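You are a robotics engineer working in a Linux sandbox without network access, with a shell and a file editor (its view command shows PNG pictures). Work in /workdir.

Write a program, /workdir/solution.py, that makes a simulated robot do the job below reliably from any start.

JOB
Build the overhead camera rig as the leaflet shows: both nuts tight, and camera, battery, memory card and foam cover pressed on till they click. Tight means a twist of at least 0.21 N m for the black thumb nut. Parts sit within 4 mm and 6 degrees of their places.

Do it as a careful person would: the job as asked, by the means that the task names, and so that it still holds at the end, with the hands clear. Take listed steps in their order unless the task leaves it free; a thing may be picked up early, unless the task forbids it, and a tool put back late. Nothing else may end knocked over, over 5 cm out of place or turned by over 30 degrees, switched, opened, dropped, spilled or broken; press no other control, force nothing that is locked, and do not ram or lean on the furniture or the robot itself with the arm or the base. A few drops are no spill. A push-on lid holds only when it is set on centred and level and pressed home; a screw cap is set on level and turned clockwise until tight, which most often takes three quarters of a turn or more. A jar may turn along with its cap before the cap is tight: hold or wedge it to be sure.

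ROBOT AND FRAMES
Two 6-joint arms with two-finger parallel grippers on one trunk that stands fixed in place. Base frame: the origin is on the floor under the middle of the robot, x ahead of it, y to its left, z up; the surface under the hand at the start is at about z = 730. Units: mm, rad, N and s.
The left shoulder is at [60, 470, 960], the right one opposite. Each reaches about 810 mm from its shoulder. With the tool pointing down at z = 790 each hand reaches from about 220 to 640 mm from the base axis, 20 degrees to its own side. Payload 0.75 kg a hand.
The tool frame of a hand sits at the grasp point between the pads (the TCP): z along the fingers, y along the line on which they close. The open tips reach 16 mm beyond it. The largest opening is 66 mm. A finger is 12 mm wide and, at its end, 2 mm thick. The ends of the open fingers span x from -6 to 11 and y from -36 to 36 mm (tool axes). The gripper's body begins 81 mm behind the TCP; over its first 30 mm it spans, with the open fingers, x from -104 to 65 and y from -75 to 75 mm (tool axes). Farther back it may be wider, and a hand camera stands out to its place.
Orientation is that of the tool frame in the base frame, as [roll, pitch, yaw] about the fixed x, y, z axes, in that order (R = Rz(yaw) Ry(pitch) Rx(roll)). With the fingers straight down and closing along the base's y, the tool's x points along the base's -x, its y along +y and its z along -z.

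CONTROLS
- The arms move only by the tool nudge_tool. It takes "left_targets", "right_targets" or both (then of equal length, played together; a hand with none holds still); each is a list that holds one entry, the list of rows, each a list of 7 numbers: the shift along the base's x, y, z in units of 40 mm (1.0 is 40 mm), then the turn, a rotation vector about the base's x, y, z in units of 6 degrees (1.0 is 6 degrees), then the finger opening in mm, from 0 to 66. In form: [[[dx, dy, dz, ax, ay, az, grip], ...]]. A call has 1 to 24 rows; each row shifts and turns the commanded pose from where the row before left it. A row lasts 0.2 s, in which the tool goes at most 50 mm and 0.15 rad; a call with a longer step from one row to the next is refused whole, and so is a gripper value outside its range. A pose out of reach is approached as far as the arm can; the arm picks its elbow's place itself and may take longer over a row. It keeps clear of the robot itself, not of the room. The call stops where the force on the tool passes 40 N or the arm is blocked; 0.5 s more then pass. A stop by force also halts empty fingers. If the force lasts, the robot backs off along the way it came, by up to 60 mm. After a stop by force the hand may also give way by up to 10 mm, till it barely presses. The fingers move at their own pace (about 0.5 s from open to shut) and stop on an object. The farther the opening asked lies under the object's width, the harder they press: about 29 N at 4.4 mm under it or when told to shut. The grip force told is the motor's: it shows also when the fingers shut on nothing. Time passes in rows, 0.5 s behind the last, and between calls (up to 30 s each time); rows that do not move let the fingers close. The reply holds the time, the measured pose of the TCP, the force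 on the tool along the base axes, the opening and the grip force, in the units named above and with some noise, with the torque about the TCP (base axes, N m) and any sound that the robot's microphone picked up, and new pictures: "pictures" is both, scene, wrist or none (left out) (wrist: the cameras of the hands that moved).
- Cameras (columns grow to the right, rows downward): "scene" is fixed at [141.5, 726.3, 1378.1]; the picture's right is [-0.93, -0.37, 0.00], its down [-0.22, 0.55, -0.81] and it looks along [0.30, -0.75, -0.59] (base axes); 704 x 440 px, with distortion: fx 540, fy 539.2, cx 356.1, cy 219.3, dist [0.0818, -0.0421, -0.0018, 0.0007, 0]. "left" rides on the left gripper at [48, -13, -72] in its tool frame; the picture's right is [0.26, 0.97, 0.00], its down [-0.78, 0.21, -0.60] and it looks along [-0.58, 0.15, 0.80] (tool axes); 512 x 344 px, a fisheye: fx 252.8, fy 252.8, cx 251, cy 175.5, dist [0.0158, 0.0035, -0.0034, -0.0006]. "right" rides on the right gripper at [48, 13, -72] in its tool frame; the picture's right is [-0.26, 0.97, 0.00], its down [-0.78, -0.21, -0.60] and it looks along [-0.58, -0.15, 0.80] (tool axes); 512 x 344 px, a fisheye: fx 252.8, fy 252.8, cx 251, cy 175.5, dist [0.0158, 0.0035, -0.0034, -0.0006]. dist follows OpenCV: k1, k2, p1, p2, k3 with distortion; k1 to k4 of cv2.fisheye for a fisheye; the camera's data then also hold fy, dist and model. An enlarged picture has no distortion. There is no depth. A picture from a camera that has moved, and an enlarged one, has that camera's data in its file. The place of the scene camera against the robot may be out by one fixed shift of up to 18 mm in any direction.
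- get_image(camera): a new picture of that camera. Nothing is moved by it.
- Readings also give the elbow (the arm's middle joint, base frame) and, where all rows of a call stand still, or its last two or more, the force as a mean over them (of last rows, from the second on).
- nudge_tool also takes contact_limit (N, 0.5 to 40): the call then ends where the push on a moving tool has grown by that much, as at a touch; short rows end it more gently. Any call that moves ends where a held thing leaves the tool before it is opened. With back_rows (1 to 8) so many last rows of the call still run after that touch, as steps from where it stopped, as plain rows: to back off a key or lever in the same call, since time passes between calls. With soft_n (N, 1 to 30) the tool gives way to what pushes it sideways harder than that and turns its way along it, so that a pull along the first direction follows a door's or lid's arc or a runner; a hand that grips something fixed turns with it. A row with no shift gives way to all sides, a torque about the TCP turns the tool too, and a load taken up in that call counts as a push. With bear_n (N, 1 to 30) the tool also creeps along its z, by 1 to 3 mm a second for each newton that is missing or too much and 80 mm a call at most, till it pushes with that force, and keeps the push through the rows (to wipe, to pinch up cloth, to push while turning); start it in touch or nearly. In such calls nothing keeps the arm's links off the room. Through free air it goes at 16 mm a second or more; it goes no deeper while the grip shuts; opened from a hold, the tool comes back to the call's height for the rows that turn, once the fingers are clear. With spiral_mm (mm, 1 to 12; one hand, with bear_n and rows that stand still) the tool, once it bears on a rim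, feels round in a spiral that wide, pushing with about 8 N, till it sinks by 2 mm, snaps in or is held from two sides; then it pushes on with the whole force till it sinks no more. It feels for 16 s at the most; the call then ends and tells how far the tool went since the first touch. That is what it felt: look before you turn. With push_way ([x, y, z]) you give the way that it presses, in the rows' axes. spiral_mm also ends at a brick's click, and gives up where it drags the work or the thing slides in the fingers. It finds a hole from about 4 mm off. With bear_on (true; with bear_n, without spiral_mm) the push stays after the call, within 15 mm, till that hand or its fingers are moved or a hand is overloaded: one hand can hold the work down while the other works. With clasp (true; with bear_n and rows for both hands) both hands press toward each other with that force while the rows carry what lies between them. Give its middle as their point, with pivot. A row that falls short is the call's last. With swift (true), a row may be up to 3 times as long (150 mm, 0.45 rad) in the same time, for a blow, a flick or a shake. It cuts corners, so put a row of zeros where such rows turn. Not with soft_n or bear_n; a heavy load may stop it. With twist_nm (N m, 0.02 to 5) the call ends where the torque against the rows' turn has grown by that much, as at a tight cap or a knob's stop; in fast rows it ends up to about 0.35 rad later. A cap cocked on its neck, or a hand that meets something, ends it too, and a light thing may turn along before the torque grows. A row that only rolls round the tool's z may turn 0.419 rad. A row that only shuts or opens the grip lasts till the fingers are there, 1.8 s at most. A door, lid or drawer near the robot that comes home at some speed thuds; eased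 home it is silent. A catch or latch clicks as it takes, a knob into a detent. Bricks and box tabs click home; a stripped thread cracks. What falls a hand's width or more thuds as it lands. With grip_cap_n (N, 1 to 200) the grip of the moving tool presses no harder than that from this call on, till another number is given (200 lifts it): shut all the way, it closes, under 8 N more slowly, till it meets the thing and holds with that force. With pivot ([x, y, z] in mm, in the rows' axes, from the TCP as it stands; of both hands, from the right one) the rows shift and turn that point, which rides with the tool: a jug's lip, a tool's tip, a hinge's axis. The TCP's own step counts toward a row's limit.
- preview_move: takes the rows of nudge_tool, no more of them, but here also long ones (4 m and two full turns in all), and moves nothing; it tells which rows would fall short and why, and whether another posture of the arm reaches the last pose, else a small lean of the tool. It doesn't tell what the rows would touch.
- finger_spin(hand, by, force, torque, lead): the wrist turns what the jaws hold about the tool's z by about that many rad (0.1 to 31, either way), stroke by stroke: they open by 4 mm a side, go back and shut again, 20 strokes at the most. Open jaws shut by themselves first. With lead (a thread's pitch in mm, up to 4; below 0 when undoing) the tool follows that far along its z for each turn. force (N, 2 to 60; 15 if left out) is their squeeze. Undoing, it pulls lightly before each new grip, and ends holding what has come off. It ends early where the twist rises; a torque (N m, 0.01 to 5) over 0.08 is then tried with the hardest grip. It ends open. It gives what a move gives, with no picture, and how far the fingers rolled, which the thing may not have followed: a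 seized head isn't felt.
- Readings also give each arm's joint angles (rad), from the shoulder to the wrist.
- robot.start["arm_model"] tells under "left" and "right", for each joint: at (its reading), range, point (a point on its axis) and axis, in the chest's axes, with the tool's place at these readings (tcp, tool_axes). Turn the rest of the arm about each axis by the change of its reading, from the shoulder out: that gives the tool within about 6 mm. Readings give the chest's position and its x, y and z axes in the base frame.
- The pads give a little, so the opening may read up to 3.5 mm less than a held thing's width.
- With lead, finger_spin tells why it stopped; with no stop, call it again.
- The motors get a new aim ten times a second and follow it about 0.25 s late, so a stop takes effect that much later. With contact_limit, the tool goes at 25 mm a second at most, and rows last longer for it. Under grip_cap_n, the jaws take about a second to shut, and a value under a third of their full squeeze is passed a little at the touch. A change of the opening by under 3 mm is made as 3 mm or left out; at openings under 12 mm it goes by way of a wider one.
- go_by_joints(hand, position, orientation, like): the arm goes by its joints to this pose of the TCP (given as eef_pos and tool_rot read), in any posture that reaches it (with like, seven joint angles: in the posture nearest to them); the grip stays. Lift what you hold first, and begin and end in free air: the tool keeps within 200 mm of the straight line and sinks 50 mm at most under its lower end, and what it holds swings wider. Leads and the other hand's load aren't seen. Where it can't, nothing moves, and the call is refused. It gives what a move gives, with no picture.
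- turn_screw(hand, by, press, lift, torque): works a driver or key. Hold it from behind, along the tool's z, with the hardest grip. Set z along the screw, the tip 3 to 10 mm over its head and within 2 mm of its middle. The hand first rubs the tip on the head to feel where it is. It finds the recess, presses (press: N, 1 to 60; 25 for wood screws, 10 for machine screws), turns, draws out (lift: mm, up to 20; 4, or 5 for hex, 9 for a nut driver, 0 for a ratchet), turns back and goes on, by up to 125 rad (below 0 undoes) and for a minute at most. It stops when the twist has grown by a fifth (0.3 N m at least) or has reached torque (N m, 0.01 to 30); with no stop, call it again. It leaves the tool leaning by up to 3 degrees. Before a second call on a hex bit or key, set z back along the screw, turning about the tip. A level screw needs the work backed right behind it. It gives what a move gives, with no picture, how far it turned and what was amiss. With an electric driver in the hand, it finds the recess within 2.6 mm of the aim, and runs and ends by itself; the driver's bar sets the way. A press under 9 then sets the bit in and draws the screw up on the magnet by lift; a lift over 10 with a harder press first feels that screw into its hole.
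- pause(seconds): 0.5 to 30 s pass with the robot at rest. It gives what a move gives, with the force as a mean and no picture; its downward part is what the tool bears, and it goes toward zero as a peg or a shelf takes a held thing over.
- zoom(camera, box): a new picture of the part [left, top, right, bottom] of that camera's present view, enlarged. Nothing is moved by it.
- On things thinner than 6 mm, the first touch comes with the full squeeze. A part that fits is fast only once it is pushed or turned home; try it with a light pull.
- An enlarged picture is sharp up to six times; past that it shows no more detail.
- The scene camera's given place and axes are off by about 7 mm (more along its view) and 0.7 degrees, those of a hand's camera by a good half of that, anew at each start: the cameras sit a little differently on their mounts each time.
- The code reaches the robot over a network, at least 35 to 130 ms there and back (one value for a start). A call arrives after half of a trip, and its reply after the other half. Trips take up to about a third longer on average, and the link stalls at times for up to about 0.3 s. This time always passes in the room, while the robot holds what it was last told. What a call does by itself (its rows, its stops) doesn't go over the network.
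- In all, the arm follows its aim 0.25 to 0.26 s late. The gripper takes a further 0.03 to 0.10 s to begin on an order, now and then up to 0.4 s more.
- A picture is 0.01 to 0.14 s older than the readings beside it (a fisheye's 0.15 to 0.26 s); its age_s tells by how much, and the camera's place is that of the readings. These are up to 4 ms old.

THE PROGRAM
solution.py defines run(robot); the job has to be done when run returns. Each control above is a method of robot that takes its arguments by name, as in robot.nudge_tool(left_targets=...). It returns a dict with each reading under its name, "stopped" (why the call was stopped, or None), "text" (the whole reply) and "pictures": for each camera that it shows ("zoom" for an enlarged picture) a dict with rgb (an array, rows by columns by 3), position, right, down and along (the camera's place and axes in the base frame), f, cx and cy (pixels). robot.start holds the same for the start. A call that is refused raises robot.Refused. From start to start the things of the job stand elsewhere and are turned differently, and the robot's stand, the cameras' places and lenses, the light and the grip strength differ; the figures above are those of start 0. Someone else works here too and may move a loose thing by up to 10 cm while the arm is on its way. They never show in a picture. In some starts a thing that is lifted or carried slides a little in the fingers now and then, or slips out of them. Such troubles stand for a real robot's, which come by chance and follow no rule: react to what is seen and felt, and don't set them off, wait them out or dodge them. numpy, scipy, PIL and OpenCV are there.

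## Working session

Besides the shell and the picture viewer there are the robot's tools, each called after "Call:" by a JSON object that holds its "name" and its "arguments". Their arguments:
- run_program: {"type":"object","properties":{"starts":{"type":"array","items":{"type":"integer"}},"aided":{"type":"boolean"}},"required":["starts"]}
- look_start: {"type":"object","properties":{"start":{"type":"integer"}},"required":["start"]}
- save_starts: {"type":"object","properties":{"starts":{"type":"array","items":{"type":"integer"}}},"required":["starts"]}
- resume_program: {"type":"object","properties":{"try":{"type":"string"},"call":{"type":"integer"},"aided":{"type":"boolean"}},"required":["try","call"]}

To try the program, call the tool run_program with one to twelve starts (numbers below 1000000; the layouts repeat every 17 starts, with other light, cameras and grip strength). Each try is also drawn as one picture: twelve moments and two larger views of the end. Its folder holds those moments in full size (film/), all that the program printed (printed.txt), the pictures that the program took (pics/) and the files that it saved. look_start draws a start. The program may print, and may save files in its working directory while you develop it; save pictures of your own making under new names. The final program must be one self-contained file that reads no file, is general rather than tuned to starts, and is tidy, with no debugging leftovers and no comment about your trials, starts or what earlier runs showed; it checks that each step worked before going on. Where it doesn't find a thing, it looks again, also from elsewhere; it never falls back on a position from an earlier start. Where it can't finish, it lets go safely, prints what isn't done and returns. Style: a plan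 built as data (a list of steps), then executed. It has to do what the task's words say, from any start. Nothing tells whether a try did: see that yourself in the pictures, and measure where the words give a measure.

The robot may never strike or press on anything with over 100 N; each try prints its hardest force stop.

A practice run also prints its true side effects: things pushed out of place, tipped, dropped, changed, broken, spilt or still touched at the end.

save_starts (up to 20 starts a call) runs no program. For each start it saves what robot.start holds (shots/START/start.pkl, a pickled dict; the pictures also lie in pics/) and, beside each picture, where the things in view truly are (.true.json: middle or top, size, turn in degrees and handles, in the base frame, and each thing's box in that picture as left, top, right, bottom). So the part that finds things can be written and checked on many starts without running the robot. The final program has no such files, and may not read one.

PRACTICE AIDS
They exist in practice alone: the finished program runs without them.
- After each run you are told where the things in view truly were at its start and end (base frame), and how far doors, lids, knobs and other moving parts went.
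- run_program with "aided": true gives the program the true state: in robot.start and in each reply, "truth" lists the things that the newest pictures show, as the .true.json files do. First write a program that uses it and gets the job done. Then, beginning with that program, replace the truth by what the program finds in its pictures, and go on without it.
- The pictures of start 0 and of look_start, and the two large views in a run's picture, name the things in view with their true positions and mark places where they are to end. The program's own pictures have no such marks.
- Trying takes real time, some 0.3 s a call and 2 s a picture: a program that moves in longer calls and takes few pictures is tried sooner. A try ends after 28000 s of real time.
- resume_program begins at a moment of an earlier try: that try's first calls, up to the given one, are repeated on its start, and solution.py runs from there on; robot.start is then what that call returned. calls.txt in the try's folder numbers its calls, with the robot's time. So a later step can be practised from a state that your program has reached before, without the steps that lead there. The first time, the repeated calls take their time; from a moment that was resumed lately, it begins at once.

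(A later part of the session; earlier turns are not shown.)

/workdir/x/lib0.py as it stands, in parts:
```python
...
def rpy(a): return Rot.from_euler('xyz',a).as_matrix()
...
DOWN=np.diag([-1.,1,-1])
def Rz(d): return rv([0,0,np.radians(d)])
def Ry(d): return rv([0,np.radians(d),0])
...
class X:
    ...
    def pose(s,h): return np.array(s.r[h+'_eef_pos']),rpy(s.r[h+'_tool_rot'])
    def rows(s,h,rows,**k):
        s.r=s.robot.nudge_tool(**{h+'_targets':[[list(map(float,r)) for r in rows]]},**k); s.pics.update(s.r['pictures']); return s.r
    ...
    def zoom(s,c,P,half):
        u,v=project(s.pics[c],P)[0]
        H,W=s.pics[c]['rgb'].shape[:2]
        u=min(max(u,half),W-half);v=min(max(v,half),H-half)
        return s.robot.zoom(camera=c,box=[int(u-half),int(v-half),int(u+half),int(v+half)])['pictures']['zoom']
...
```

Call:
{"name": "run_program", "arguments": {"starts": [3,5], "aided": true}}

```text
start 3: the program ran to its end; ended at 57 s after 61 calls; force stops 0; side effects: none; picture: runs/008_start3/film.png
truly, at the start (base frame, mm): rig foot middle [518.0, -70.0, 769.0], turned -90.0 degrees; rig post middle [588.0, 260.0, 854.0], turned -90.0 degrees; spacer sleeve middle [284.0, -42.0, 760.0], turned 157.0 degrees; light panel middle [482.0, 164.0, 767.0], turned 142.0 degrees; diffuser middle [363.0, 281.0, 778.0], turned -90.0 degrees; rig post middle [588.0, 180.0, 854.0], turned -90.0 degrees; spacer sleeve middle [290.0, -98.0, 760.0], turned 158.0 degrees; light panel middle [487.0, 282.0, 767.0], turned -76.0 degrees; diffuser middle [363.0, 231.0, 778.0], turned -90.0 degrees; camera bridge middle [368.0, -70.0, 769.0], turned -90.0 degrees; camera lens middle [482.0, -305.0, 773.0], turned -90.0 degrees; microphone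 middle [588.0, -310.0, 784.0], turned -90.0 degrees; black thumb nut middle [297.0, -174.0, 750.0], turned 136.0 degrees; black thumb nut middle [296.0, -320.0, 750.0], turned 163.0 degrees; film camera middle [480.0, -451.0, 763.0], turned 111.0 degrees; camera battery middle [588.0, -410.0, 771.0], turned -90.0 degrees
truly, at the end (base frame, mm): rig foot middle [518.0, -70.0, 769.0], turned -90.0 degrees; rig post middle [588.0, 260.0, 854.0], turned -90.0 degrees; spacer sleeve middle [284.0, -42.0, 760.0], turned 157.0 degrees; light panel middle [482.0, 164.0, 767.0], turned 142.0 degrees; diffuser middle [363.0, 281.0, 778.0], turned -90.0 degrees; rig post middle [588.0, 180.0, 854.0], turned -90.0 degrees; spacer sleeve middle [290.0, -98.0, 760.0], turned 158.0 degrees; light panel middle [487.0, 282.0, 767.0], turned -76.0 degrees; diffuser middle [363.0, 231.0, 778.0], turned -90.0 degrees; camera bridge middle [368.0, -70.0, 769.0], turned -90.0 degrees; camera lens middle [482.0, -305.0, 773.0], turned -90.0 degrees; microphone middle [588.0, -310.0, 784.0], turned -90.0 degrees; black thumb nut middle [297.0, -174.0, 750.0], turned 136.0 degrees; black thumb nut middle [296.0, -320.0, 750.0], turned 163.0 degrees; film camera middle [480.0, -451.0, 763.0], turned 111.0 degrees; camera battery middle [588.0, -410.0, 771.0], turned -90.0 degrees

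start 5: the program ran to its end; ended at 60 s after 61 calls; force stops 0; side effects: none; picture: runs/008_start5/film.png
truly, at the start (base frame, mm): rig foot middle [518.0, -70.0, 769.0], turned -90.0 degrees; rig post middle [588.0, 260.0, 854.0], turned -90.0 degrees; spacer sleeve middle [297.0, -56.0, 760.0], turned -105.0 degrees; light panel middle [492.0, 175.0, 767.0], turned 180.0 degrees; diffuser middle [363.0, 281.0, 778.0], turned -90.0 degrees; rig post middle [588.0, 180.0, 854.0], turned -90.0 degrees; spacer sleeve middle [300.0, 180.0, 760.0], turned 47.0 degrees; light panel middle [492.0, 265.0, 767.0], turned 180.0 degrees; diffuser middle [363.0, 231.0, 778.0], turned -90.0 degrees; camera bridge middle [368.0, -70.0, 769.0], turned -90.0 degrees; camera lens middle [482.0, -305.0, 773.0], turned -90.0 degrees; microphone middle [588.0, -310.0, 784.0], turned -90.0 degrees; black thumb nut middle [298.0, -337.0, 750.0], turned -113.0 degrees; black thumb nut middle [289.0, -188.0, 750.0], turned -103.0 degrees; film camera middle [457.0, -458.0, 763.0], turned 171.0 degrees; camera battery middle [588.0, -410.0, 771.0], turned -90.0 degrees
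truly, at the end (base frame, mm): rig foot middle [518.0, -70.0, 769.0], turned -90.0 degrees; rig post middle [588.0, 260.0, 854.0], turned -90.0 degrees; spacer sleeve middle [297.0, -56.0, 760.0], turned -105.0 degrees; light panel middle [492.0, 175.0, 767.0], turned 180.0 degrees; diffuser middle [363.0, 281.0, 778.0], turned -90.0 degrees; rig post middle [588.0, 180.0, 854.0], turned -90.0 degrees; spacer sleeve middle [300.0, 180.0, 760.0], turned 47.0 degrees; light panel middle [492.0, 265.0, 767.0], turned 180.0 degrees; diffuser middle [363.0, 231.0, 778.0], turned -90.0 degrees; camera bridge middle [368.0, -70.0, 769.0], turned -90.0 degrees; camera lens middle [482.0, -305.0, 773.0], turned -90.0 degrees; microphone middle [588.0, -310.0, 784.0], turned -90.0 degrees; black thumb nut middle [298.0, -337.0, 750.0], turned -113.0 degrees; black thumb nut middle [289.0, -188.0, 750.0], turned -103.0 degrees; film camera middle [457.0, -458.0, 763.0], turned 171.0 degrees; camera battery middle [588.0, -410.0, 771.0], turned -90.0 degrees
```

```bash
cd /workdir; d=$(ls -d runs/* | tail -1); cat $d/log.txt; ls -l --time-style=full-iso runs/*/log.txt
```

```text
[180, -60, -150] (0, 0, 0) p [ 485.3 -233.4  899.7] p-C [-3.  -1.4 -2.7] rot [ 0.2  0.7 -0.2] F [-2.5, -1.2, -0.7] t 2.2 real 2.35 None
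[0, 0, 0] (0, 0, 0) p [ 486.  -233.1  899.5] p-C [-2.3 -1.1 -2.9] rot [ 0.2  0.7 -0.1] F [-3.7, -1.6, -0.3] t 3.0 real 0.84 None
[0, 0, 0] (0, 0, 0) p [ 486.1 -233.   899.6] p-C [-2.2 -1.  -2.8] rot [ 0.2  0.7 -0.1] F [-1.6, -2.3, 0.6] t 3.8 real 0.85 None
[0, 0, 0] (0, 0, 0) p [ 486.3 -232.9  899.6] p-C [-2.  -0.9 -2.8] rot [ 0.3  0.6 -0.1] F [-2.6, -1.1, 0.6] t 4.6 real 0.76 None
[1, 0, 0] (0, 0, 0) p [ 486.4 -232.8  899.6] p-C [-2.9 -0.8 -2.8] rot [ 0.3  0.6 -0.1] F [-3.2, -1.0, 0.9] t 5.5 real 0.75 None
[1, 0, 0] (0, 0, 0) p [ 487.5 -232.3  900.5] p-C [-2.8 -0.3 -1.9] rot [ 0.3  0.5 -0. ] F [-3.3, -2.3, 0.1] t 6.3 real 1.94 None
[1, 0, 0] (0, 0, 0) p [ 488.  -231.8  900.1] p-C [-3.3  0.2 -2.3] rot [ 0.4  0.4 -0. ] F [-3.9, -1.2, -0.5] t 7.1 real 0.92 None
[1, 0, 0] (0, 0, 0) p [ 488.5 -232.1  900.7] p-C [-3.8 -0.1 -1.7] rot [ 0.4  0.4 -0. ] F [-3.9, -1.5, -0.9] t 7.9 real 0.74 None
[1, 0, 0] (0, 0, 0) p [ 489.5 -232.1  900.3] p-C [-3.8 -0.1 -2.1] rot [ 0.4  0.4 -0. ] F [-3.6, -2.4, -0.4] t 8.8 real 1.02 None
[1, 0, 0] (0, 0, 0) p [ 490.5 -232.   901.4] p-C [-3.8  0.  -1. ] rot [ 0.4  0.4 -0. ] F [-3.6, -2.4, 0.1] t 9.6 real 0.70 None
[1, 0, 0] (0, 0, 0) p [ 491.2 -232.2  901.3] p-C [-4.1 -0.2 -1.1] rot [ 0.4  0.4 -0. ] F [-2.9, -1.2, -0.2] t 10.5 real 0.76 None
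[1, 0, 0] (0, 0, 0) p [ 492.5 -231.5  900.8] p-C [-3.8  0.5 -1.6] rot [ 0.4  0.4 -0. ] F [-4.0, -1.5, -0.9] t 11.3 real 1.65 None
[-1, 0, 0] (0, 0, 0) p [ 492.5 -231.8  901.3] p-C [-2.8  0.2 -1.1] rot [ 0.4  0.4 -0. ] F [-1.0, -1.0, -0.2] t 12.1 real 0.72 None
[-1, 0, 0] (0, 0, 0) p [ 492.6 -231.8  901.2] p-C [-1.7  0.2 -1.2] rot [ 0.4  0.4 -0. ] F [1.2, 0.6, 0.5] t 12.9 real 0.83 None
[-1, 0, 0] (0, 0, 0) p [ 492.4 -231.8  900.5] p-C [-0.9  0.2 -1.9] rot [ 0.4  0.5 -0. ] F [1.2, 0.4, 0.8] t 13.7 real 0.79 None
[-1, 0, 0] (0, 0, 0) p [ 491.5 -232.5  899.2] p-C [-0.8 -0.5 -3.2] rot [ 0.3  0.6 -0. ] F [1.7, 0.5, 0.9] t 14.5 real 0.83 None
[-1, 0, 0] (0, 0, 0) p [ 490.  -233.2  896.4] p-C [-1.3 -1.2 -6. ] rot [ 0.2  0.8 -0. ] F [3.2, 1.6, 0.6] t 15.3 real 1.03 None
[-1, 0, 0] (0, 0, 0) p [ 489.  -233.6  895.6] p-C [-1.3 -1.6 -6.8] rot [ 0.1  1.  -0. ] F [3.3, 1.9, 0.5] t 16.1 real 0.91 None
[-1, 0, 0] (0, 0, 0) p [ 488.9 -233.6  895.6] p-C [-0.4 -1.6 -6.8] rot [ 0.1  1.  -0. ] F [2.0, 0.9, 0.3] t 17.0 real 1.73 None
[-1, 0, 0] (0, 0, 0) p [ 487.2 -233.5  893.5] p-C [-1.1 -1.5 -8.9] rot [-0.   1.2  0. ] F [3.6, 2.7, -0.4] t 17.8 real 0.88 None
[0, 1, 0] (0, 0, 0) p [ 486.8 -233.1  893.5] p-C [-1.5 -2.1 -8.9] rot [-0.   1.2  0. ] F [2.8, 0.9, -1.1] t 18.6 real 0.81 None
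[0, 1, 0] (0, 0, 0) p [ 486.6 -232.4  893.6] p-C [-1.7 -2.4 -8.8] rot [-0.   1.2  0. ] F [1.5, -0.5, -0.2] t 19.4 real 0.79 None
[0, 1, 0] (0, 0, 0) p [ 486.5 -232.3  893.7] p-C [-1.8 -3.3 -8.7] rot [-0.   1.2  0. ] F [0.7, 0.3, -0.5] t 20.2 real 1.03 None
[0, 1, 0] (0, 0, 0) p [ 485.9 -231.3  893.9] p-C [-2.4 -3.3 -8.5] rot [-0.   1.1  0. ] F [0.9, 0.3, -0.1] t 21.0 real 0.82 None
[0, 1, 0] (0, 0, 0) p [ 485.7 -230.6  894.2] p-C [-2.6 -3.6 -8.2] rot [-0.   1.1  0. ] F [0.2, 0.8, -0.7] t 21.9 real 0.80 None
[0, 1, 0] (0, 0, 0) p [ 485.1 -229.3  894.4] p-C [-3.2 -3.3 -8. ] rot [-0.   1.1  0. ] F [-1.5, -0.3, -1.2] t 22.7 real 1.71 None
[0, 1, 0] (0, 0, 0) p [ 485.5 -228.7  895. ] p-C [-2.8 -3.7 -7.4] rot [ 0.1  1.  -0. ] F [-1.6, -0.9, -0.6] t 23.5 real 0.74 None
[0, 1, 0] (0, 0, 0) p [ 485.  -227.5  896. ] p-C [-3.3 -3.5 -6.4] rot [-0.  1.  0.] F [-2.2, -1.4, 0.2] t 24.3 real 0.80 None
[0, 0, 1] (0, 0, 0) p [ 485.1 -227.4  896.2] p-C [-3.2 -3.4 -7.2] rot [ 0.1  1.  -0. ] F [-2.0, -1.1, -1.2] t 25.1 real 0.88 None
[0, 0, 1] (0, 0, 0) p [ 484.8 -227.5  896.9] p-C [-3.5 -3.5 -7.5] rot [ 0.1  1.1 -0. ] F [-1.8, -0.3, -1.3] t 25.9 real 0.85 None
[0, 0, 1] (0, 0, 0) p [ 484.8 -227.5  897.4] p-C [-3.5 -3.5 -8. ] rot [ 0.1  1.1 -0. ] F [-1.8, -1.0, -1.2] t 26.8 real 0.76 None
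[0, 0, 1] (0, 0, 0) p [ 485.  -227.4  897.6] p-C [-3.3 -3.4 -8.8] rot [ 0.1  1.1 -0. ] F [-1.5, -0.8, -0.9] t 27.6 real 0.75 None
[0, 0, 1] (0, 0, 0) p [ 485.4 -227.2  898.8] p-C [-2.9 -3.2 -8.6] rot [ 0.1  1.1 -0. ] F [-1.2, -0.9, -1.6] t 28.4 real 1.62 None
[0, 0, 1] (0, 0, 0) p [ 485.1 -227.1  899.3] p-C [-3.2 -3.1 -9.1] rot [-0.1  1.2  0. ] F [-1.2, -1.1, -2.2] t 29.2 real 0.77 None
[0, 0, 1] (0, 0, 0) p [ 484.9 -227.3  899.7] p-C [-3.4 -3.3 -9.7] rot [-0.1  1.2  0. ] F [-1.8, -1.2, -1.9] t 30.0 real 0.75 None
[0, 0, 1] (0, 0, 0) p [ 485.2 -226.8  900.3] p-C [ -3.1  -2.8 -10.1] rot [-0.1  1.2  0. ] F [-1.7, -0.6, -0.8] t 30.8 real 0.73 None
[0, 0, -1] (0, 0, 0) p [ 485.3 -226.7  900.6] p-C [-3.  -2.7 -8.8] rot [-0.1  1.2  0. ] F [-0.3, 0.5, -1.3] t 31.7 real 0.80 None
[0, 0, -1] (0, 0, 0) p [ 485.4 -226.6  900.7] p-C [-2.9 -2.6 -7.7] rot [-0.1  1.2  0. ] F [0.0, 0.3, -0.8] t 32.5 real 0.74 None
[0, 0, -1] (0, 0, 0) p [ 485.7 -226.4  900.8] p-C [-2.6 -2.4 -6.6] rot [ 0.1  1.1 -0. ] F [0.9, 0.2, -0.3] t 33.3 real 0.74 None
[0, 0, -1] (0, 0, 0) p [ 486.  -226.6  901. ] p-C [-2.3 -2.6 -5.4] rot [-0.  1.  0.] F [-0.4, -0.3, 0.2] t 34.1 real 1.60 None
[0, 0, -1] (0, 0, 0) p [ 486.5 -225.9  901.2] p-C [-1.8 -1.9 -4.2] rot [ 0.2  0.8 -0. ] F [0.1, -0.3, -0.2] t 35.1 real 0.86 None
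[0, 0, -1] (0, 0, 0) p [ 486.7 -225.8  901.2] p-C [-1.6 -1.8 -3.2] rot [ 0.2  0.7 -0. ] F [0.5, 0.3, 0.4] t 35.9 real 0.70 None
[0, 0, -1] (0, 0, 0) p [ 487.4 -225.7  900.9] p-C [-0.9 -1.7 -2.5] rot [ 0.3  0.5 -0. ] F [1.6, 0.7, 0.9] t 36.9 real 1.01 None
[0, 0, -1] (0, 0, 0) p [ 487.5 -225.6  900.8] p-C [-0.8 -1.6 -1.6] rot [ 0.3  0.5 -0. ] F [-0.2, 0.1, -0.4] t 37.7 real 0.75 None
[0, 0, 0] [0, 1, 0] p [ 486.  -225.8  900.6] p-C [-2.3 -1.8 -1.8] rot [ 0.1  0.1 -0. ] F [-4.1, -1.7, -0.2] t 38.5 real 0.73 None
[0, 0, 0] [0, 1, 0] p [ 484.9 -224.3  901.4] p-C [-3.4 -0.3 -1. ] rot [ 0.2 -0.1  0.1] F [-2.9, -1.8, -0.1] t 39.3 real 1.63 None
[0, 0, 0] [0, 1, 0] p [ 484.7 -224.4  901.1] p-C [-3.6 -0.4 -1.3] rot [ 0.3 -0.   0.1] F [-3.7, -2.5, -0.6] t 40.1 real 0.75 None
[0, 0, 0] [0, 1, 0] p [ 485.3 -225.   901.4] p-C [-3. -1. -1.] rot [ 0.3 -0.   0.1] F [-3.5, -1.7, -1.1] t 40.9 real 0.74 None
[0, 0, 0] [0, 0, 1] p [ 485.7 -224.4  901.7] p-C [-2.6 -0.4 -0.7] rot [ 0.3  0.3 -0.1] F [-3.1, -1.6, -1.0] t 42.0 real 0.98 None
[0, 0, 0] [0, 0, 1] p [ 485.8 -224.4  901.7] p-C [-2.5 -0.4 -0.7] rot [ 0.4  0.3 -0.3] F [-2.1, 0.0, -1.0] t 42.8 real 0.77 None
[0, 0, 0] [0, 0, 1] p [ 485.9 -224.4  901.7] p-C [-2.4 -0.4 -0.7] rot [ 0.5  0.3 -0.3] F [-1.3, -1.4, -1.2] t 43.6 real 0.73 None
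[0, 0, 0] [0, 0, 1] p [ 485.9 -224.4  901.7] p-C [-2.4 -0.4 -0.7] rot [ 0.6  0.3 -0.6] F [-0.9, -0.4, 0.3] t 44.4 real 1.67 None
[0, 0, 40] (0, 0, 0) p [ 483.7 -225.7  927.1] p-C [ -4.6  -1.7 -15.3] rot [-0.3  1.8 -0.3] F [0.5, -0.2, -1.7] t 45.4 real 1.06 None
[0, 0, -40] (0, 0, 0) p [ 486.7 -224.4  905.4] p-C [-1.6 -0.4  3. ] rot [ 0.7 -0.1 -0.2] F [-0.2, -0.2, 0.6] t 46.5 real 0.90 None
[0, 0, 40] (0, 0, 0) p [ 485.9 -224.7  931.6] p-C [ -2.4  -0.7 -10.8] rot [-0.1  1.4  0.1] F [-0.8, -0.5, -1.5] t 51.9 real 4.57 None
[0, 0, -40] (0, 0, 0) p [ 487.8 -224.   905.4] p-C [-0.5  0.   3. ] rot [ 0.7 -0.2 -0. ] F [0.3, -0.4, 1.3] t 57.3 real 5.81 None
[0, 0, -10] (0, 0, 0) p [ 488.  -223.8  896. ] p-C [-0.3  0.2  3.6] rot [ 0.6 -0.2 -0.2] F [0.0, -0.2, 1.6] t 58.3 real 1.80 None
[0, 0, 0] (0, 0, 0) p [ 488.1 -223.7  895.6] p-C [-0.2  0.3  3.2] rot [ 0.6 -0.1 -0.1] F [0.6, 0.8, 1.1] t 59.1 real 0.79 None
pic 2.1146936416625977
zoom 1.0898807048797607 (512, 512, 3) {'position': array([ 444.6, -214.4,  970.6]), 'right': array([ 0.2,  1. , -0. ]), 'down': array([ 0.8, -0.1,  0.5]), 'along': array([ 0.5, -0.1, -0.8]), 'f': 264.7, 'cx': 567.5, 'cy': 567.5, 'age_s': 0.158} [ 0.5 -0.1 -0.8]
zoom 1.1283752918243408 (512, 512, 3) {'position': array([ 444.6, -214.4,  970.5]), 'right': array([ 0.2,  1. , -0. ]), 'down': array([ 0.8, -0.1,  0.5]), 'along': array([ 0.5, -0.1, -0.8]), 'f': 327.3, 'cx': 258.0, 'cy': 268.1, 'age_s': 0.168}
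-rw-r--r-- 1 agent agent 8069 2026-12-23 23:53:31.393711124 +0000 runs/008_start3/log.txt
-rw-r--r-- 1 agent agent 8031 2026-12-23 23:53:29.893711069 +0000 runs/008_start5/log.txt
```

```bash
cd /workdir
cat > x/kin.py <<'E'
SH={'left':np.array([60.,470,960]),'right':np.array([60.,-470,960])}
UP=np.array([59.55,0,300.]); FORE=300.; TOOL=199.7
def rz(a): c,s=np.cos(a),np.sin(a); return np.array([[c,-s,0],[s,c,0],[0,0,1]])
def ry(a): c,s=np.cos(a),np.sin(a); return np.array([[c,0,s],[0,1,0],[-s,0,c]])
def fk(h,q):
    R1=rz(q[0])@ry(q[1]); e=SH[h]+R1@UP; R2=R1@ry(q[2]); w=e+R2[:,2]*FORE
    R3=R2@rz(q[3]); R=R3@ry(q[4])@rz(q[5]); p=w+R[:,2]*TOOL
    ax=np.array([[0,0,1.],R1[:,1],R1[:,1],R2[:,2],R3[:,1],R[:,2]]); pt=np.array([SH[h],SH[h],e,w,w,w])
    J=np.vstack([np.cross(ax,p-pt).T,ax.T])
    return p,R,J
def ik(h,p,R):
    w=p-R[:,2]*TOOL-SH[h]; a=np.linalg.norm(UP); off=np.arctan2(UP[0],UP[2]); d=np.linalg.norm(w)
    c=(d*d-a*a-FORE**2)/(2*a*FORE)
    if c>1: return None
    b=np.arccos(c); q0=np.arctan2(w[1],w[0])
    q1=np.arctan2(np.hypot(w[0],w[1]),w[2])-np.arctan2(FORE*np.sin(b),a+FORE*np.cos(b))-off; q2=b+off
    M=(rz(q0)@ry(q1+q2)).T@R
    return np.array([q0,q1,q2,np.arctan2(M[1,2],M[0,2]),np.arccos(np.clip(M[2,2],-1,1)),np.arctan2(M[2,1],-M[2,0])])
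E
cat > x/e1.py <<'E'
def run(robot):
    x=X(robot); rng=np.random.default_rng(1); L=[]
    foot=[t for t in robot.start['truth'] if t['name']=='rig foot'][0]; F=np.array(foot['centre'])
    C={h:x.pose(h) for h in ('left','right')}
    def cmd(h,p,R,hold=0):
        p0,R0=C[h]; d=p-p0; w=Rot.from_matrix(R@R0.T).as_rotvec()
        n=int(max(np.linalg.norm(d)/40,np.linalg.norm(w)/0.13))+1
        x.rows(h,[list(d/n/40)+list(np.degrees(w)/n/6)+[66]]*n+[[0,0,0,0,0,0,66]]*hold); C[h]=(p,R)
        e={'h':h,'C':(p,R),'r':{k:v for k,v in x.r.items() if k not in('truth','pictures')}}; L.append(e)
        if x.r['stopped']: print(x.r['stopped'])
        return e
    L.append({'start':{k:v for k,v in robot.start.items() if k!='pictures'}})
    for h,o,s in (('right','left',-1),('left','right',1)):
        cmd(o,np.array([280,-s*380,1080.]),DOWN)
        n=0
        while n<16:
            tilt=rng.uniform(-15,50); yaw=rng.uniform(-50,50)-s*10
            R=Rz(yaw)@Ry(-tilt)@Rz(rng.uniform(-25,25))@DOWN
            T=F+[0,s*rng.uniform(0,120),-15]
            al=R@np.array([-.58,s*.15,.8]); cam=np.array([rng.uniform(330,500),s*rng.uniform(20,170)+F[1],rng.uniform(900,1060)])
            v=T-cam; v/=np.linalg.norm(v)
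            p=cam-R@np.array([48,-s*13,-72.]); q=ik(h,p,R)
            if v@al<0.85 or q is None or q[2]<0.55 or q[4]<0.5 or p[2]<860 or abs(q[3])>1.9: continue
            if s==1 and p[0]>F[0]-80 and p[1]>F[1]+110: continue
            n+=1
            cmd(h,p,R,1)
            e=cmd(h,p,R,2)
            z=robot.zoom(camera=h,box=[86,2,426,342])['pictures']['zoom']; e['pic']=z
            for k in range(2):
                cmd(h,*fk(h,q+rng.normal(0,1,6)*[.02,.02,.03,.04,.04,.04])[:2],2)
    pickle.dump(L,open('log.pkl','wb'))
E
cat x/lib0.py x/kin.py x/e1.py > solution.py
```

```text
(no output)
```

Call:
{"name": "run_program", "arguments": {"starts": [3,4,6,9], "aided": true}}

```text
start 3: the program ran to its end; ended at 182 s after 162 calls; force stops 0; side effects: none; picture: runs/009_start3/film.png
truly, at the start (base frame, mm): rig foot middle [518.0, -70.0, 769.0], turned -90.0 degrees; rig post middle [588.0, 260.0, 854.0], turned -90.0 degrees; spacer sleeve middle [284.0, -42.0, 760.0], turned 157.0 degrees; light panel middle [482.0, 164.0, 767.0], turned 142.0 degrees; diffuser middle [363.0, 281.0, 778.0], turned -90.0 degrees; rig post middle [588.0, 180.0, 854.0], turned -90.0 degrees; spacer sleeve middle [290.0, -98.0, 760.0], turned 158.0 degrees; light panel middle [487.0, 282.0, 767.0], turned -76.0 degrees; diffuser middle [363.0, 231.0, 778.0], turned -90.0 degrees; camera bridge middle [368.0, -70.0, 769.0], turned -90.0 degrees; camera lens middle [482.0, -305.0, 773.0], turned -90.0 degrees; microphone middle [588.0, -310.0, 784.0], turned -90.0 degrees; black thumb nut middle [297.0, -174.0, 750.0], turned 136.0 degrees; black thumb nut middle [296.0, -320.0, 750.0], turned 163.0 degrees; film camera middle [480.0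, -451.0, 763.0], turned 111.0 degrees; camera battery middle [588.0, -410.0, 771.0], turned -90.0 degrees
truly, at the end (base frame, mm): rig foot middle [518.0, -70.0, 769.0], turned -90.0 degrees; rig post middle [588.0, 260.0, 854.0], turned -90.0 degrees; spacer sleeve middle [284.0, -42.0, 760.0], turned 157.0 degrees; light panel middle [482.0, 164.0, 767.0], turned 142.0 degrees; diffuser middle [363.0, 281.0, 778.0], turned -90.0 degrees; rig post middle [588.0, 180.0, 854.0], turned -90.0 degrees; spacer sleeve middle [290.0, -98.0, 760.0], turned 158.0 degrees; light panel middle [487.0, 282.0, 767.0], turned -76.0 degrees; diffuser middle [363.0, 231.0, 778.0], turned -90.0 degrees; camera bridge middle [368.0, -70.0, 769.0], turned -90.0 degrees; camera lens middle [482.0, -305.0, 773.0], turned -90.0 degrees; microphone middle [588.0, -310.0, 784.0], turned -90.0 degrees; black thumb nut middle [297.0, -174.0, 750.0], turned 136.0 degrees; black thumb nut middle [296.0, -320.0, 750.0], turned 163.0 degrees; film camera middle [480.0, -451.0, 763.0], turned 111.0 degrees; camera battery middle [588.0, -410.0, 771.0], turned -90.0 degrees

start 4: the program ran to its end; ended at 180 s after 162 calls; force stops 0; side effects: none; picture: runs/009_start4/film.png
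truly, at the start (base frame, mm): rig foot middle [568.0, -20.0, 769.0], turned -90.0 degrees; rig post middle [638.0, 310.0, 854.0], turned -90.0 degrees; spacer sleeve middle [330.0, 258.0, 760.0], turned -61.0 degrees; light panel middle [517.0, 223.0, 767.0], turned 64.0 degrees; diffuser middle [413.0, 331.0, 778.0], turned -90.0 degrees; rig post middle [638.0, 230.0, 854.0], turned -90.0 degrees; spacer sleeve middle [347.0, 192.0, 760.0], turned -135.0 degrees; light panel middle [542.0, 315.0, 767.0], turned -180.0 degrees; diffuser middle [413.0, 281.0, 778.0], turned -90.0 degrees; camera bridge middle [418.0, -20.0, 769.0], turned -90.0 degrees; camera lens middle [519.0, -246.0, 773.0], turned 2.0 degrees; microphone middle [638.0, -260.0, 784.0], turned -90.0 degrees; black thumb nut middle [367.0, -291.0, 750.0], turned 165.0 degrees; black thumb nut middle [441.0, -396.0, 750.0], turned 151.0 degrees; film camera middle [543.0, -430.0, 760.0], turned 113.0 degrees; camera battery middle [638.0, -360.0, 771.0], turned -90.0 degrees
truly, at the end (base frame, mm): rig foot middle [568.0, -20.0, 769.0], turned -90.0 degrees; rig post middle [638.0, 310.0, 854.0], turned -90.0 degrees; spacer sleeve middle [330.0, 258.0, 760.0], turned -61.0 degrees; light panel middle [517.0, 223.0, 767.0], turned 64.0 degrees; diffuser middle [413.0, 331.0, 778.0], turned -90.0 degrees; rig post middle [638.0, 230.0, 854.0], turned -90.0 degrees; spacer sleeve middle [347.0, 192.0, 760.0], turned -135.0 degrees; light panel middle [542.0, 315.0, 767.0], turned -180.0 degrees; diffuser middle [413.0, 281.0, 778.0], turned -90.0 degrees; camera bridge middle [418.0, -20.0, 769.0], turned -90.0 degrees; camera lens middle [519.0, -246.0, 773.0], turned 2.0 degrees; microphone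 middle [638.0, -260.0, 784.0], turned -90.0 degrees; black thumb nut middle [367.0, -291.0, 750.0], turned 165.0 degrees; black thumb nut middle [441.0, -396.0, 750.0], turned 151.0 degrees; film camera middle [543.0, -430.0, 760.0], turned 113.0 degrees; camera battery middle [638.0, -360.0, 771.0], turned -90.0 degrees

start 6: the program ran to its end; ended at 177 s after 162 calls; force stops 0; side effects: none; picture: runs/009_start6/film.png
truly, at the start (base frame, mm): rig foot middle [518.0, -20.0, 769.0], turned -90.0 degrees; rig post middle [588.0, 310.0, 854.0], turned -90.0 degrees; spacer sleeve middle [318.0, 392.0, 754.0], turned -133.0 degrees; light panel middle [502.0, 205.0, 767.0], turned -173.0 degrees; diffuser middle [363.0, 331.0, 778.0], turned -90.0 degrees; rig post middle [588.0, 230.0, 854.0], turned -90.0 degrees; spacer sleeve middle [294.0, -23.0, 760.0], turned -150.0 degrees; light panel middle [423.0, 404.0, 761.0], turned -90.0 degrees; diffuser middle [363.0, 281.0, 778.0], turned -90.0 degrees; camera bridge middle [368.0, -20.0, 769.0], turned -90.0 degrees; camera lens middle [491.0, -255.0, 773.0], turned -94.0 degrees; microphone middle [588.0, -260.0, 784.0], turned -90.0 degrees; black thumb nut middle [289.0, -271.0, 750.0], turned -12.0 degrees; black thumb nut middle [399.0, -258.0, 750.0], turned 170.0 degrees; film camera middle [473.0, -355.0, 763.0], turned 0.0 degrees; camera battery middle [588.0, -360.0, 771.0], turned -90.0 degrees
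truly, at the end (base frame, mm): rig foot middle [518.0, -20.0, 769.0], turned -90.0 degrees; rig post middle [588.0, 310.0, 854.0], turned -90.0 degrees; spacer sleeve middle [318.0, 392.0, 754.0], turned -133.0 degrees; light panel middle [502.0, 205.0, 767.0], turned -173.0 degrees; diffuser middle [363.0, 331.0, 778.0], turned -90.0 degrees; rig post middle [588.0, 230.0, 854.0], turned -90.0 degrees; spacer sleeve middle [294.0, -23.0, 760.0], turned -150.0 degrees; light panel middle [423.0, 404.0, 761.0], turned -90.0 degrees; diffuser middle [363.0, 281.0, 778.0], turned -90.0 degrees; camera bridge middle [368.0, -20.0, 769.0], turned -90.0 degrees; camera lens middle [491.0, -255.0, 773.0], turned -94.0 degrees; microphone middle [588.0, -260.0, 784.0], turned -90.0 degrees; black thumb nut middle [289.0, -271.0, 750.0], turned -12.0 degrees; black thumb nut middle [399.0, -258.0, 750.0], turned 170.0 degrees; film camera middle [473.0, -355.0, 763.0], turned 0.0 degrees; camera battery middle [588.0, -360.0, 771.0], turned -90.0 degrees

start 9: the program ran to its end; ended at 187 s after 162 calls; force stops 0; side effects: none; picture: runs/009_start9/film.png
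truly, at the start (base frame, mm): rig foot middle [568.0, -20.0, 769.0], turned -90.0 degrees; rig post middle [638.0, 310.0, 854.0], turned -90.0 degrees; spacer sleeve middle [347.0, 330.0, 760.0], turned -163.0 degrees; light panel middle [542.0, 225.0, 767.0], turned 180.0 degrees; diffuser middle [413.0, 331.0, 778.0], turned -90.0 degrees; rig post middle [638.0, 230.0, 854.0], turned -90.0 degrees; spacer sleeve middle [349.0, 227.0, 760.0], turned 72.0 degrees; light panel middle [503.0, 324.0, 767.0], turned 90.0 degrees; diffuser middle [413.0, 281.0, 778.0], turned -90.0 degrees; camera bridge middle [418.0, -20.0, 769.0], turned -90.0 degrees; camera lens middle [532.0, -255.0, 773.0], turned -90.0 degrees; microphone middle [638.0, -260.0, 784.0], turned -90.0 degrees; black thumb nut middle [444.0, -330.0, 750.0], turned -3.0 degrees; black thumb nut middle [340.0, -182.0, 750.0], turned 140.0 degrees; film camera middle [546.0, -392.0, 763.0], turned -73.0 degrees; camera battery middle [638.0, -360.0, 771.0], turned -90.0 degrees
truly, at the end (base frame, mm): rig foot middle [568.0, -20.0, 769.0], turned -90.0 degrees; rig post middle [638.0, 310.0, 854.0], turned -90.0 degrees; spacer sleeve middle [347.0, 330.0, 760.0], turned -163.0 degrees; light panel middle [542.0, 225.0, 767.0], turned 180.0 degrees; diffuser middle [413.0, 331.0, 778.0], turned -90.0 degrees; rig post middle [638.0, 230.0, 854.0], turned -90.0 degrees; spacer sleeve middle [349.0, 227.0, 760.0], turned 72.0 degrees; light panel middle [503.0, 324.0, 767.0], turned 90.0 degrees; diffuser middle [413.0, 281.0, 778.0], turned -90.0 degrees; camera bridge middle [418.0, -20.0, 769.0], turned -90.0 degrees; camera lens middle [532.0, -255.0, 773.0], turned -90.0 degrees; microphone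 middle [638.0, -260.0, 784.0], turned -90.0 degrees; black thumb nut middle [444.0, -330.0, 750.0], turned -3.0 degrees; black thumb nut middle [340.0, -182.0, 750.0], turned 140.0 degrees; film camera middle [546.0, -392.0, 763.0], turned -73.0 degrees; camera battery middle [638.0, -360.0, 771.0], turned -90.0 degrees
```

```bash
cd /workdir; ls -l --time-style=full-iso runs/*/log.pkl
```

```text
-rw-r--r-- 1 agent agent 25449788 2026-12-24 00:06:25.685739424 +0000 runs/009_start3/log.pkl
-rw-r--r-- 1 agent agent 25449672 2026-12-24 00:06:26.989739472 +0000 runs/009_start4/log.pkl
-rw-r--r-- 1 agent agent 25449477 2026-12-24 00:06:26.473739453 +0000 runs/009_start6/log.pkl
-rw-r--r-- 1 agent agent 25449850 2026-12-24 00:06:32.189739662 +0000 runs/009_start9/log.pkl
```

```bash
cd /workdir; cat > x/a1.py <<'E'
exec(open('x/lib0.py').read()); exec(open('x/kin.py').read())
import matplotlib
E
python3 -c "import matplotlib" ; python3 -c "import numba"; cat > x/a1.py <<'E'
exec(open('x/lib0.py').read()); exec(open('x/kin.py').read())
np.set_printoptions(precision=1,suppress=True,linewidth=200)
for s in (3,4,6,9):
    L=pickle.load(open(f'runs/009_start{s}/log.pkl','rb'))
    for h in ('right','left'):
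        E=[];prev=None
        sg=np.array([-1,1,1,-1,1,-1]) if h=='left' else 1
        for e in L[1:]:
            if e['h']!=h: continue
            r=e['r']; p,R=np.array(r[h+'_eef_pos']),rpy(r[h+'_tool_rot'])
            q=ik(h,p,R); qc=ik(h,*e['C']); qr=np.delete(r[h+'_joint angles'],2)*sg
            J=fk(h,q)[2]; J[:3]/=1000
            tau=J.T@np.r_[r[h+'_ft_force'],r[h+'_moment']]
            if prev is not None: E.append((q,qc,qr,tau,qc-prev[1],q-prev[0]))
            prev=(q,qc)
        q,qc,qr,tau,dqc,dq=map(np.array,zip(*E))
        print(s,h,'ik-read mrad',(q-qr).mean(0)*1e3,(q-qr).std(0)*1e3)
        err=(qc-q)*1e3
        for j in range(6):
            mv=np.abs(dq[:,j])>0.006
            A=np.c_[np.ones(mv.sum()),np.sign(dq[mv,j])]; c=np.linalg.lstsq(A,err[mv,j],rcond=None)[0]
            k=np.polyfit(err[:,j]/1e3,-tau[:,j],1)
            print('  j',j,'sag,dead',c,'res %.1f'%np.std(err[mv,j]-A@c),'kp %.1f off %.2f res %.2f'%(k[0],k[1],np.std(-tau[:,j]-np.polyval(k,err[:,j]/1e3))))
        if s==3 and h=='right':
            for i in range(20): print(q[i]*10,dq[i]*1e3,err[i])
E
python3 x/a1.py
```

```text
3 right ik-read mrad [ 0.  -0.   0.4 -0.2 -0.9  1. ] [0.7 0.9 1.3 1.  1.2 1.1]
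  j 0 sag,dead [2.  0.4] res 3.6 kp 7.8 off 0.01 res 0.24
  j 1 sag,dead [ 1.2 13. ] res 5.4 kp 4.6 off -0.16 res 0.41
  j 2 sag,dead [-17.6   5.4] res 8.8 kp 54.3 off 0.90 res 0.62
  j 3 sag,dead [-3.5  1.7] res 8.6 kp -0.2 off 0.02 res 0.11
  j 4 sag,dead [8.2 3.9] res 5.7 kp -32.2 off 0.24 res 0.54
  j 5 sag,dead [-0.6  0.1] res 6.1 kp 0.3 off -0.01 res 0.02
[ 6.7  4.6 12.5 -0.8 12.5  8.4] [-0.1  0.8 -1.6  0.   0.8 -0.2] [  0.4  13.6 -24.3  -3.3   3.4   1.2]
[ 6.6  4.7 12.6 -0.9 12.1  8.4] [ -8.7   9.1   0.5 -12.1 -35.   -4.9] [ -0.5  16.5 -23.6  -2.8   7.   -4.2]
[ 6.7  4.7 12.8 -0.5 11.4  7.7] [  5.4   1.   26.1  45.6 -74.1 -61.9] [  3.9  -2.  -12.    3.5   3.9  -7.5]
[ 7.7  4.7 13.2 -3.3 11.6 13.8] [ 105.     1.8   37.4 -280.3   22.5  608.2] [ -2.7   7.7 -13.8  11.1  12.7  -4.2]
[ 7.7  4.7 13.2 -3.3 11.6 13.8] [ 0.1  1.2 -1.5 -0.4  2.2  0.2] [ -2.8   6.5 -12.3  11.5  10.5  -4.3]
[ 7.7  5.1 13.4 -3.  11.5 13.2] [ -3.   32.6  21.2  24.8 -15.1 -59. ] [ -7.4  14.7 -14.1  13.3   5.  -11.3]
[ 7.7  5.1 12.9 -3.5 11.6 13.5] [  1.5  -1.1 -51.6 -45.6  14.5  21.1] [  2.  -22.8 -18.7   5.    8.2  -4.2]
[ 7.5  4.3 12.9  0.2 14.5  0.7] [  -17.9   -75.7     7.3   366.6   285.  -1271.5] [  9.8  -6.5 -17.5 -11.1   9.8   5.9]
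[ 7.6  4.3 13.   0.2 14.5  0.7] [ 0.6 -1.3  1.1 -1.1 -1.7  0.8] [  9.2  -5.1 -18.6  -9.9  11.4   5.2]
[ 7.4  4.3 12.9  0.5 14.4  0.2] [-10.3   0.8  -6.4  33.7  -1.5 -51.5] [ 3.2  9.1 -4.5 -7.8 -0.8 -2.6]
[ 7.5  4.3 12.9  0.3 14.   0.2] [  8.4  -0.4   4.7 -18.  -40.9   0.4] [  8.8 -14.5   6.4 -17.8 -11.3   8.4]
[ 8.7  5.5 13.8 -3.7 11.2  9.4] [ 115.6  120.4   88.3 -400.9 -287.1  913.8] [  0.3  15.4 -25.2  -2.    6.    0.8]
[ 8.7  5.5 13.8 -3.7 11.2  9.4] [-0.   0.9 -1.6  0.1  0.6 -0.3] [  0.4  14.5 -23.6  -2.1   5.3   1.1]
[ 8.7  5.7 13.8 -3.8 10.9  9.6] [ -0.3  14.7  -0.3  -6.1 -29.2  24.2] [ -3.2  16.8 -22.3   4.5   5.9  -4.4]
[ 8.5  5.7 14.2 -4.3 10.1  9.6] [-19.8   1.1  40.5 -50.4 -73.3  -1. ] [ -0.2  11.9 -18.1  -6.6   9.2   2.5]
[ 6.1  9.2  7.   0.1 14.4 -0.5] [ -240.2   357.6  -719.    438.    428.5 -1011.6] [  6.4  22.5 -48.9 -10.2  26.    0.3]
[ 6.1  9.3  7.   0.1 14.4 -0.5] [ 0.1  0.4 -0.7 -0.   0.4  0.1] [  6.3  22.2 -48.1 -10.2  25.6   0.2]
[ 5.9  9.3  6.7  0.8 14.1 -0.5] [-17.4   6.1 -34.6  68.2 -29.6   1.6] [  2.5  -1.9 -25.2 -13.3   8.2   4.9]
[ 5.7  9.4  7.   0.1 14.3 -0.5] [-25.2  13.2  31.6 -71.8  20.1   2.1] [  6.1   2.9 -18.2 -16.1   9.9   5.7]
[ 8.9  5.3 15.1 -3.6 10.7 13.1] [ 322.2 -416.5  811.4 -367.1 -362.9 1353.8] [  0.4  -9.9 -21.3   8.5  14.7  -3.7]
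3 left ik-read mrad [-0.1 -0.4  1.1  0.1 -1.2 -1. ] [0.6 1.  1.6 1.1 1.5 1.3]
  j 0 sag,dead [-1.5 -0.4] res 3.3 kp -0.0 off 0.04 res 0.33
  j 1 sag,dead [-0.4 17.2] res 6.3 kp -3.9 off -0.14 res 0.55
  j 2 sag,dead [-14.9   8.4] res 11.2 kp 26.7 off 0.47 res 0.91
  j 3 sag,dead [8.7 0.2] res 12.4 kp -0.2 off 0.01 res 0.11
  j 4 sag,dead [5.5 2.6] res 8.3 kp -7.1 off 0.08 res 0.77
  j 5 sag,dead [-6.7  2.4] res 12.0 kp 0.1 off 0.00 res 0.02
4 right ik-read mrad [ 0.2 -0.3  0.7 -0.6 -0.8  1.3] [0.6 0.7 1.3 0.9 1.1 1. ]
  j 0 sag,dead [0.4 0.6] res 3.4 kp 4.7 off 0.03 res 0.25
  j 1 sag,dead [-4.7 14.1] res 5.4 kp 6.7 off -0.09 res 0.42
  j 2 sag,dead [-7.4  6.8] res 11.3 kp 40.4 off 0.26 res 0.68
  j 3 sag,dead [-1.   2.3] res 6.8 kp 1.1 off -0.01 res 0.10
  j 4 sag,dead [4.1 2.6] res 7.8 kp -35.3 off 0.12 res 0.55
  j 5 sag,dead [0.9 2.3] res 6.0 kp -0.9 off -0.01 res 0.02
4 left ik-read mrad [-0.1  0.   0.3  0.4 -0.8 -0.8] [0.6 0.9 1.3 1.  1.2 1.1]
  j 0 sag,dead [-1.8 -0.2] res 3.0 kp 18.9 off 0.08 res 0.22
  j 1 sag,dead [ 1.4 15.3] res 7.4 kp 9.0 off -0.20 res 0.49
  j 2 sag,dead [-18.2   4. ] res 9.9 kp 37.9 off 0.67 res 0.72
  j 3 sag,dead [10.9  2.6] res 10.2 kp 0.2 off 0.01 res 0.09
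  j 4 sag,dead [3.9 2. ] res 8.2 kp -14.3 off 0.05 res 0.62
  j 5 sag,dead [-7.5  2.5] res 8.6 kp -0.1 off -0.01 res 0.03
6 right ik-read mrad [-0.1 -0.3  0.7 -0.5 -1.1  1.2] [0.7 0.8 1.3 1.  1.2 1. ]
  j 0 sag,dead [2.1 0.3] res 2.9 kp 10.6 off -0.05 res 0.27
  j 1 sag,dead [-4.2 13.6] res 5.7 kp 8.6 off -0.12 res 0.43
  j 2 sag,dead [-8.8  2.5] res 8.7 kp 44.1 off 0.31 res 0.72
  j 3 sag,dead [-6.7  2.5] res 7.6 kp -0.4 off -0.02 res 0.10
  j 4 sag,dead [3.9 2.2] res 6.5 kp -11.2 off 0.02 res 0.62
  j 5 sag,dead [3.1 1.8] res 4.8 kp 0.6 off -0.01 res 0.02
6 left ik-read mrad [ 0.  -0.2  0.6  0.4 -0.9 -1. ] [0.7 1.  1.6 1.  1.4 1.1]
  j 0 sag,dead [0.1 0.4] res 3.0 kp -3.3 off 0.04 res 0.35
  j 1 sag,dead [-7.6  9.6] res 15.2 kp 6.0 off -0.07 res 0.56
  j 2 sag,dead [-5.6  1.8] res 21.8 kp 10.2 off -0.02 res 0.83
  j 3 sag,dead [0.6 2.2] res 7.7 kp 0.6 off 0.02 res 0.11
  j 4 sag,dead [ 2.4 -0.3] res 13.0 kp 4.3 off -0.09 res 0.64
  j 5 sag,dead [-0.8  1.8] res 4.5 kp -0.1 off -0.00 res 0.02
9 right ik-read mrad [-0.  -0.1  0.4 -0.6 -0.7  1.2] [0.7 1.  1.2 0.8 1.1 1.1]
  j 0 sag,dead [2.2 0.4] res 3.3 kp -8.2 off 0.04 res 0.26
  j 1 sag,dead [-5.4 14.2] res 5.6 kp 5.5 off -0.12 res 0.46
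  j 2 sag,dead [-10.2   5.8] res 9.8 kp 53.3 off 0.48 res 0.65
  j 3 sag,dead [-5.8  3.2] res 6.8 kp 3.0 off 0.01 res 0.11
  j 4 sag,dead [6.4 4.1] res 5.8 kp -34.9 off 0.20 res 0.55
  j 5 sag,dead [4.1 2. ] res 6.3 kp 0.2 off -0.00 res 0.02
9 left ik-read mrad [-0.1  0.1  0.   0.3 -0.6 -0.8] [0.7 1.  1.5 1.1 1.4 1.3]
  j 0 sag,dead [-2.9 -0. ] res 3.4 kp -0.6 off -0.02 res 0.29
  j 1 sag,dead [ 1.9 14.8] res 6.5 kp 5.9 off -0.15 res 0.52
  j 2 sag,dead [-21.8   4.7] res 9.3 kp 49.6 off 1.00 res 0.72
  j 3 sag,dead [10.8  3.1] res 11.1 kp -0.2 off -0.01 res 0.09
  j 4 sag,dead [10.   3.7] res 8.9 kp -10.4 off 0.06 res 0.64
  j 5 sag,dead [-8.1  1.5] res 11.2 kp 0.7 off 0.00 res 0.02Traceback (most recent call last):
  File "<string>", line 1, in <module>
    import matplotlib
ModuleNotFoundError: No module named 'matplotlib'
Traceback (most recent call last):
  File "<string>", line 1, in <module>
    import numba
ModuleNotFoundError: No module named 'numba'
```

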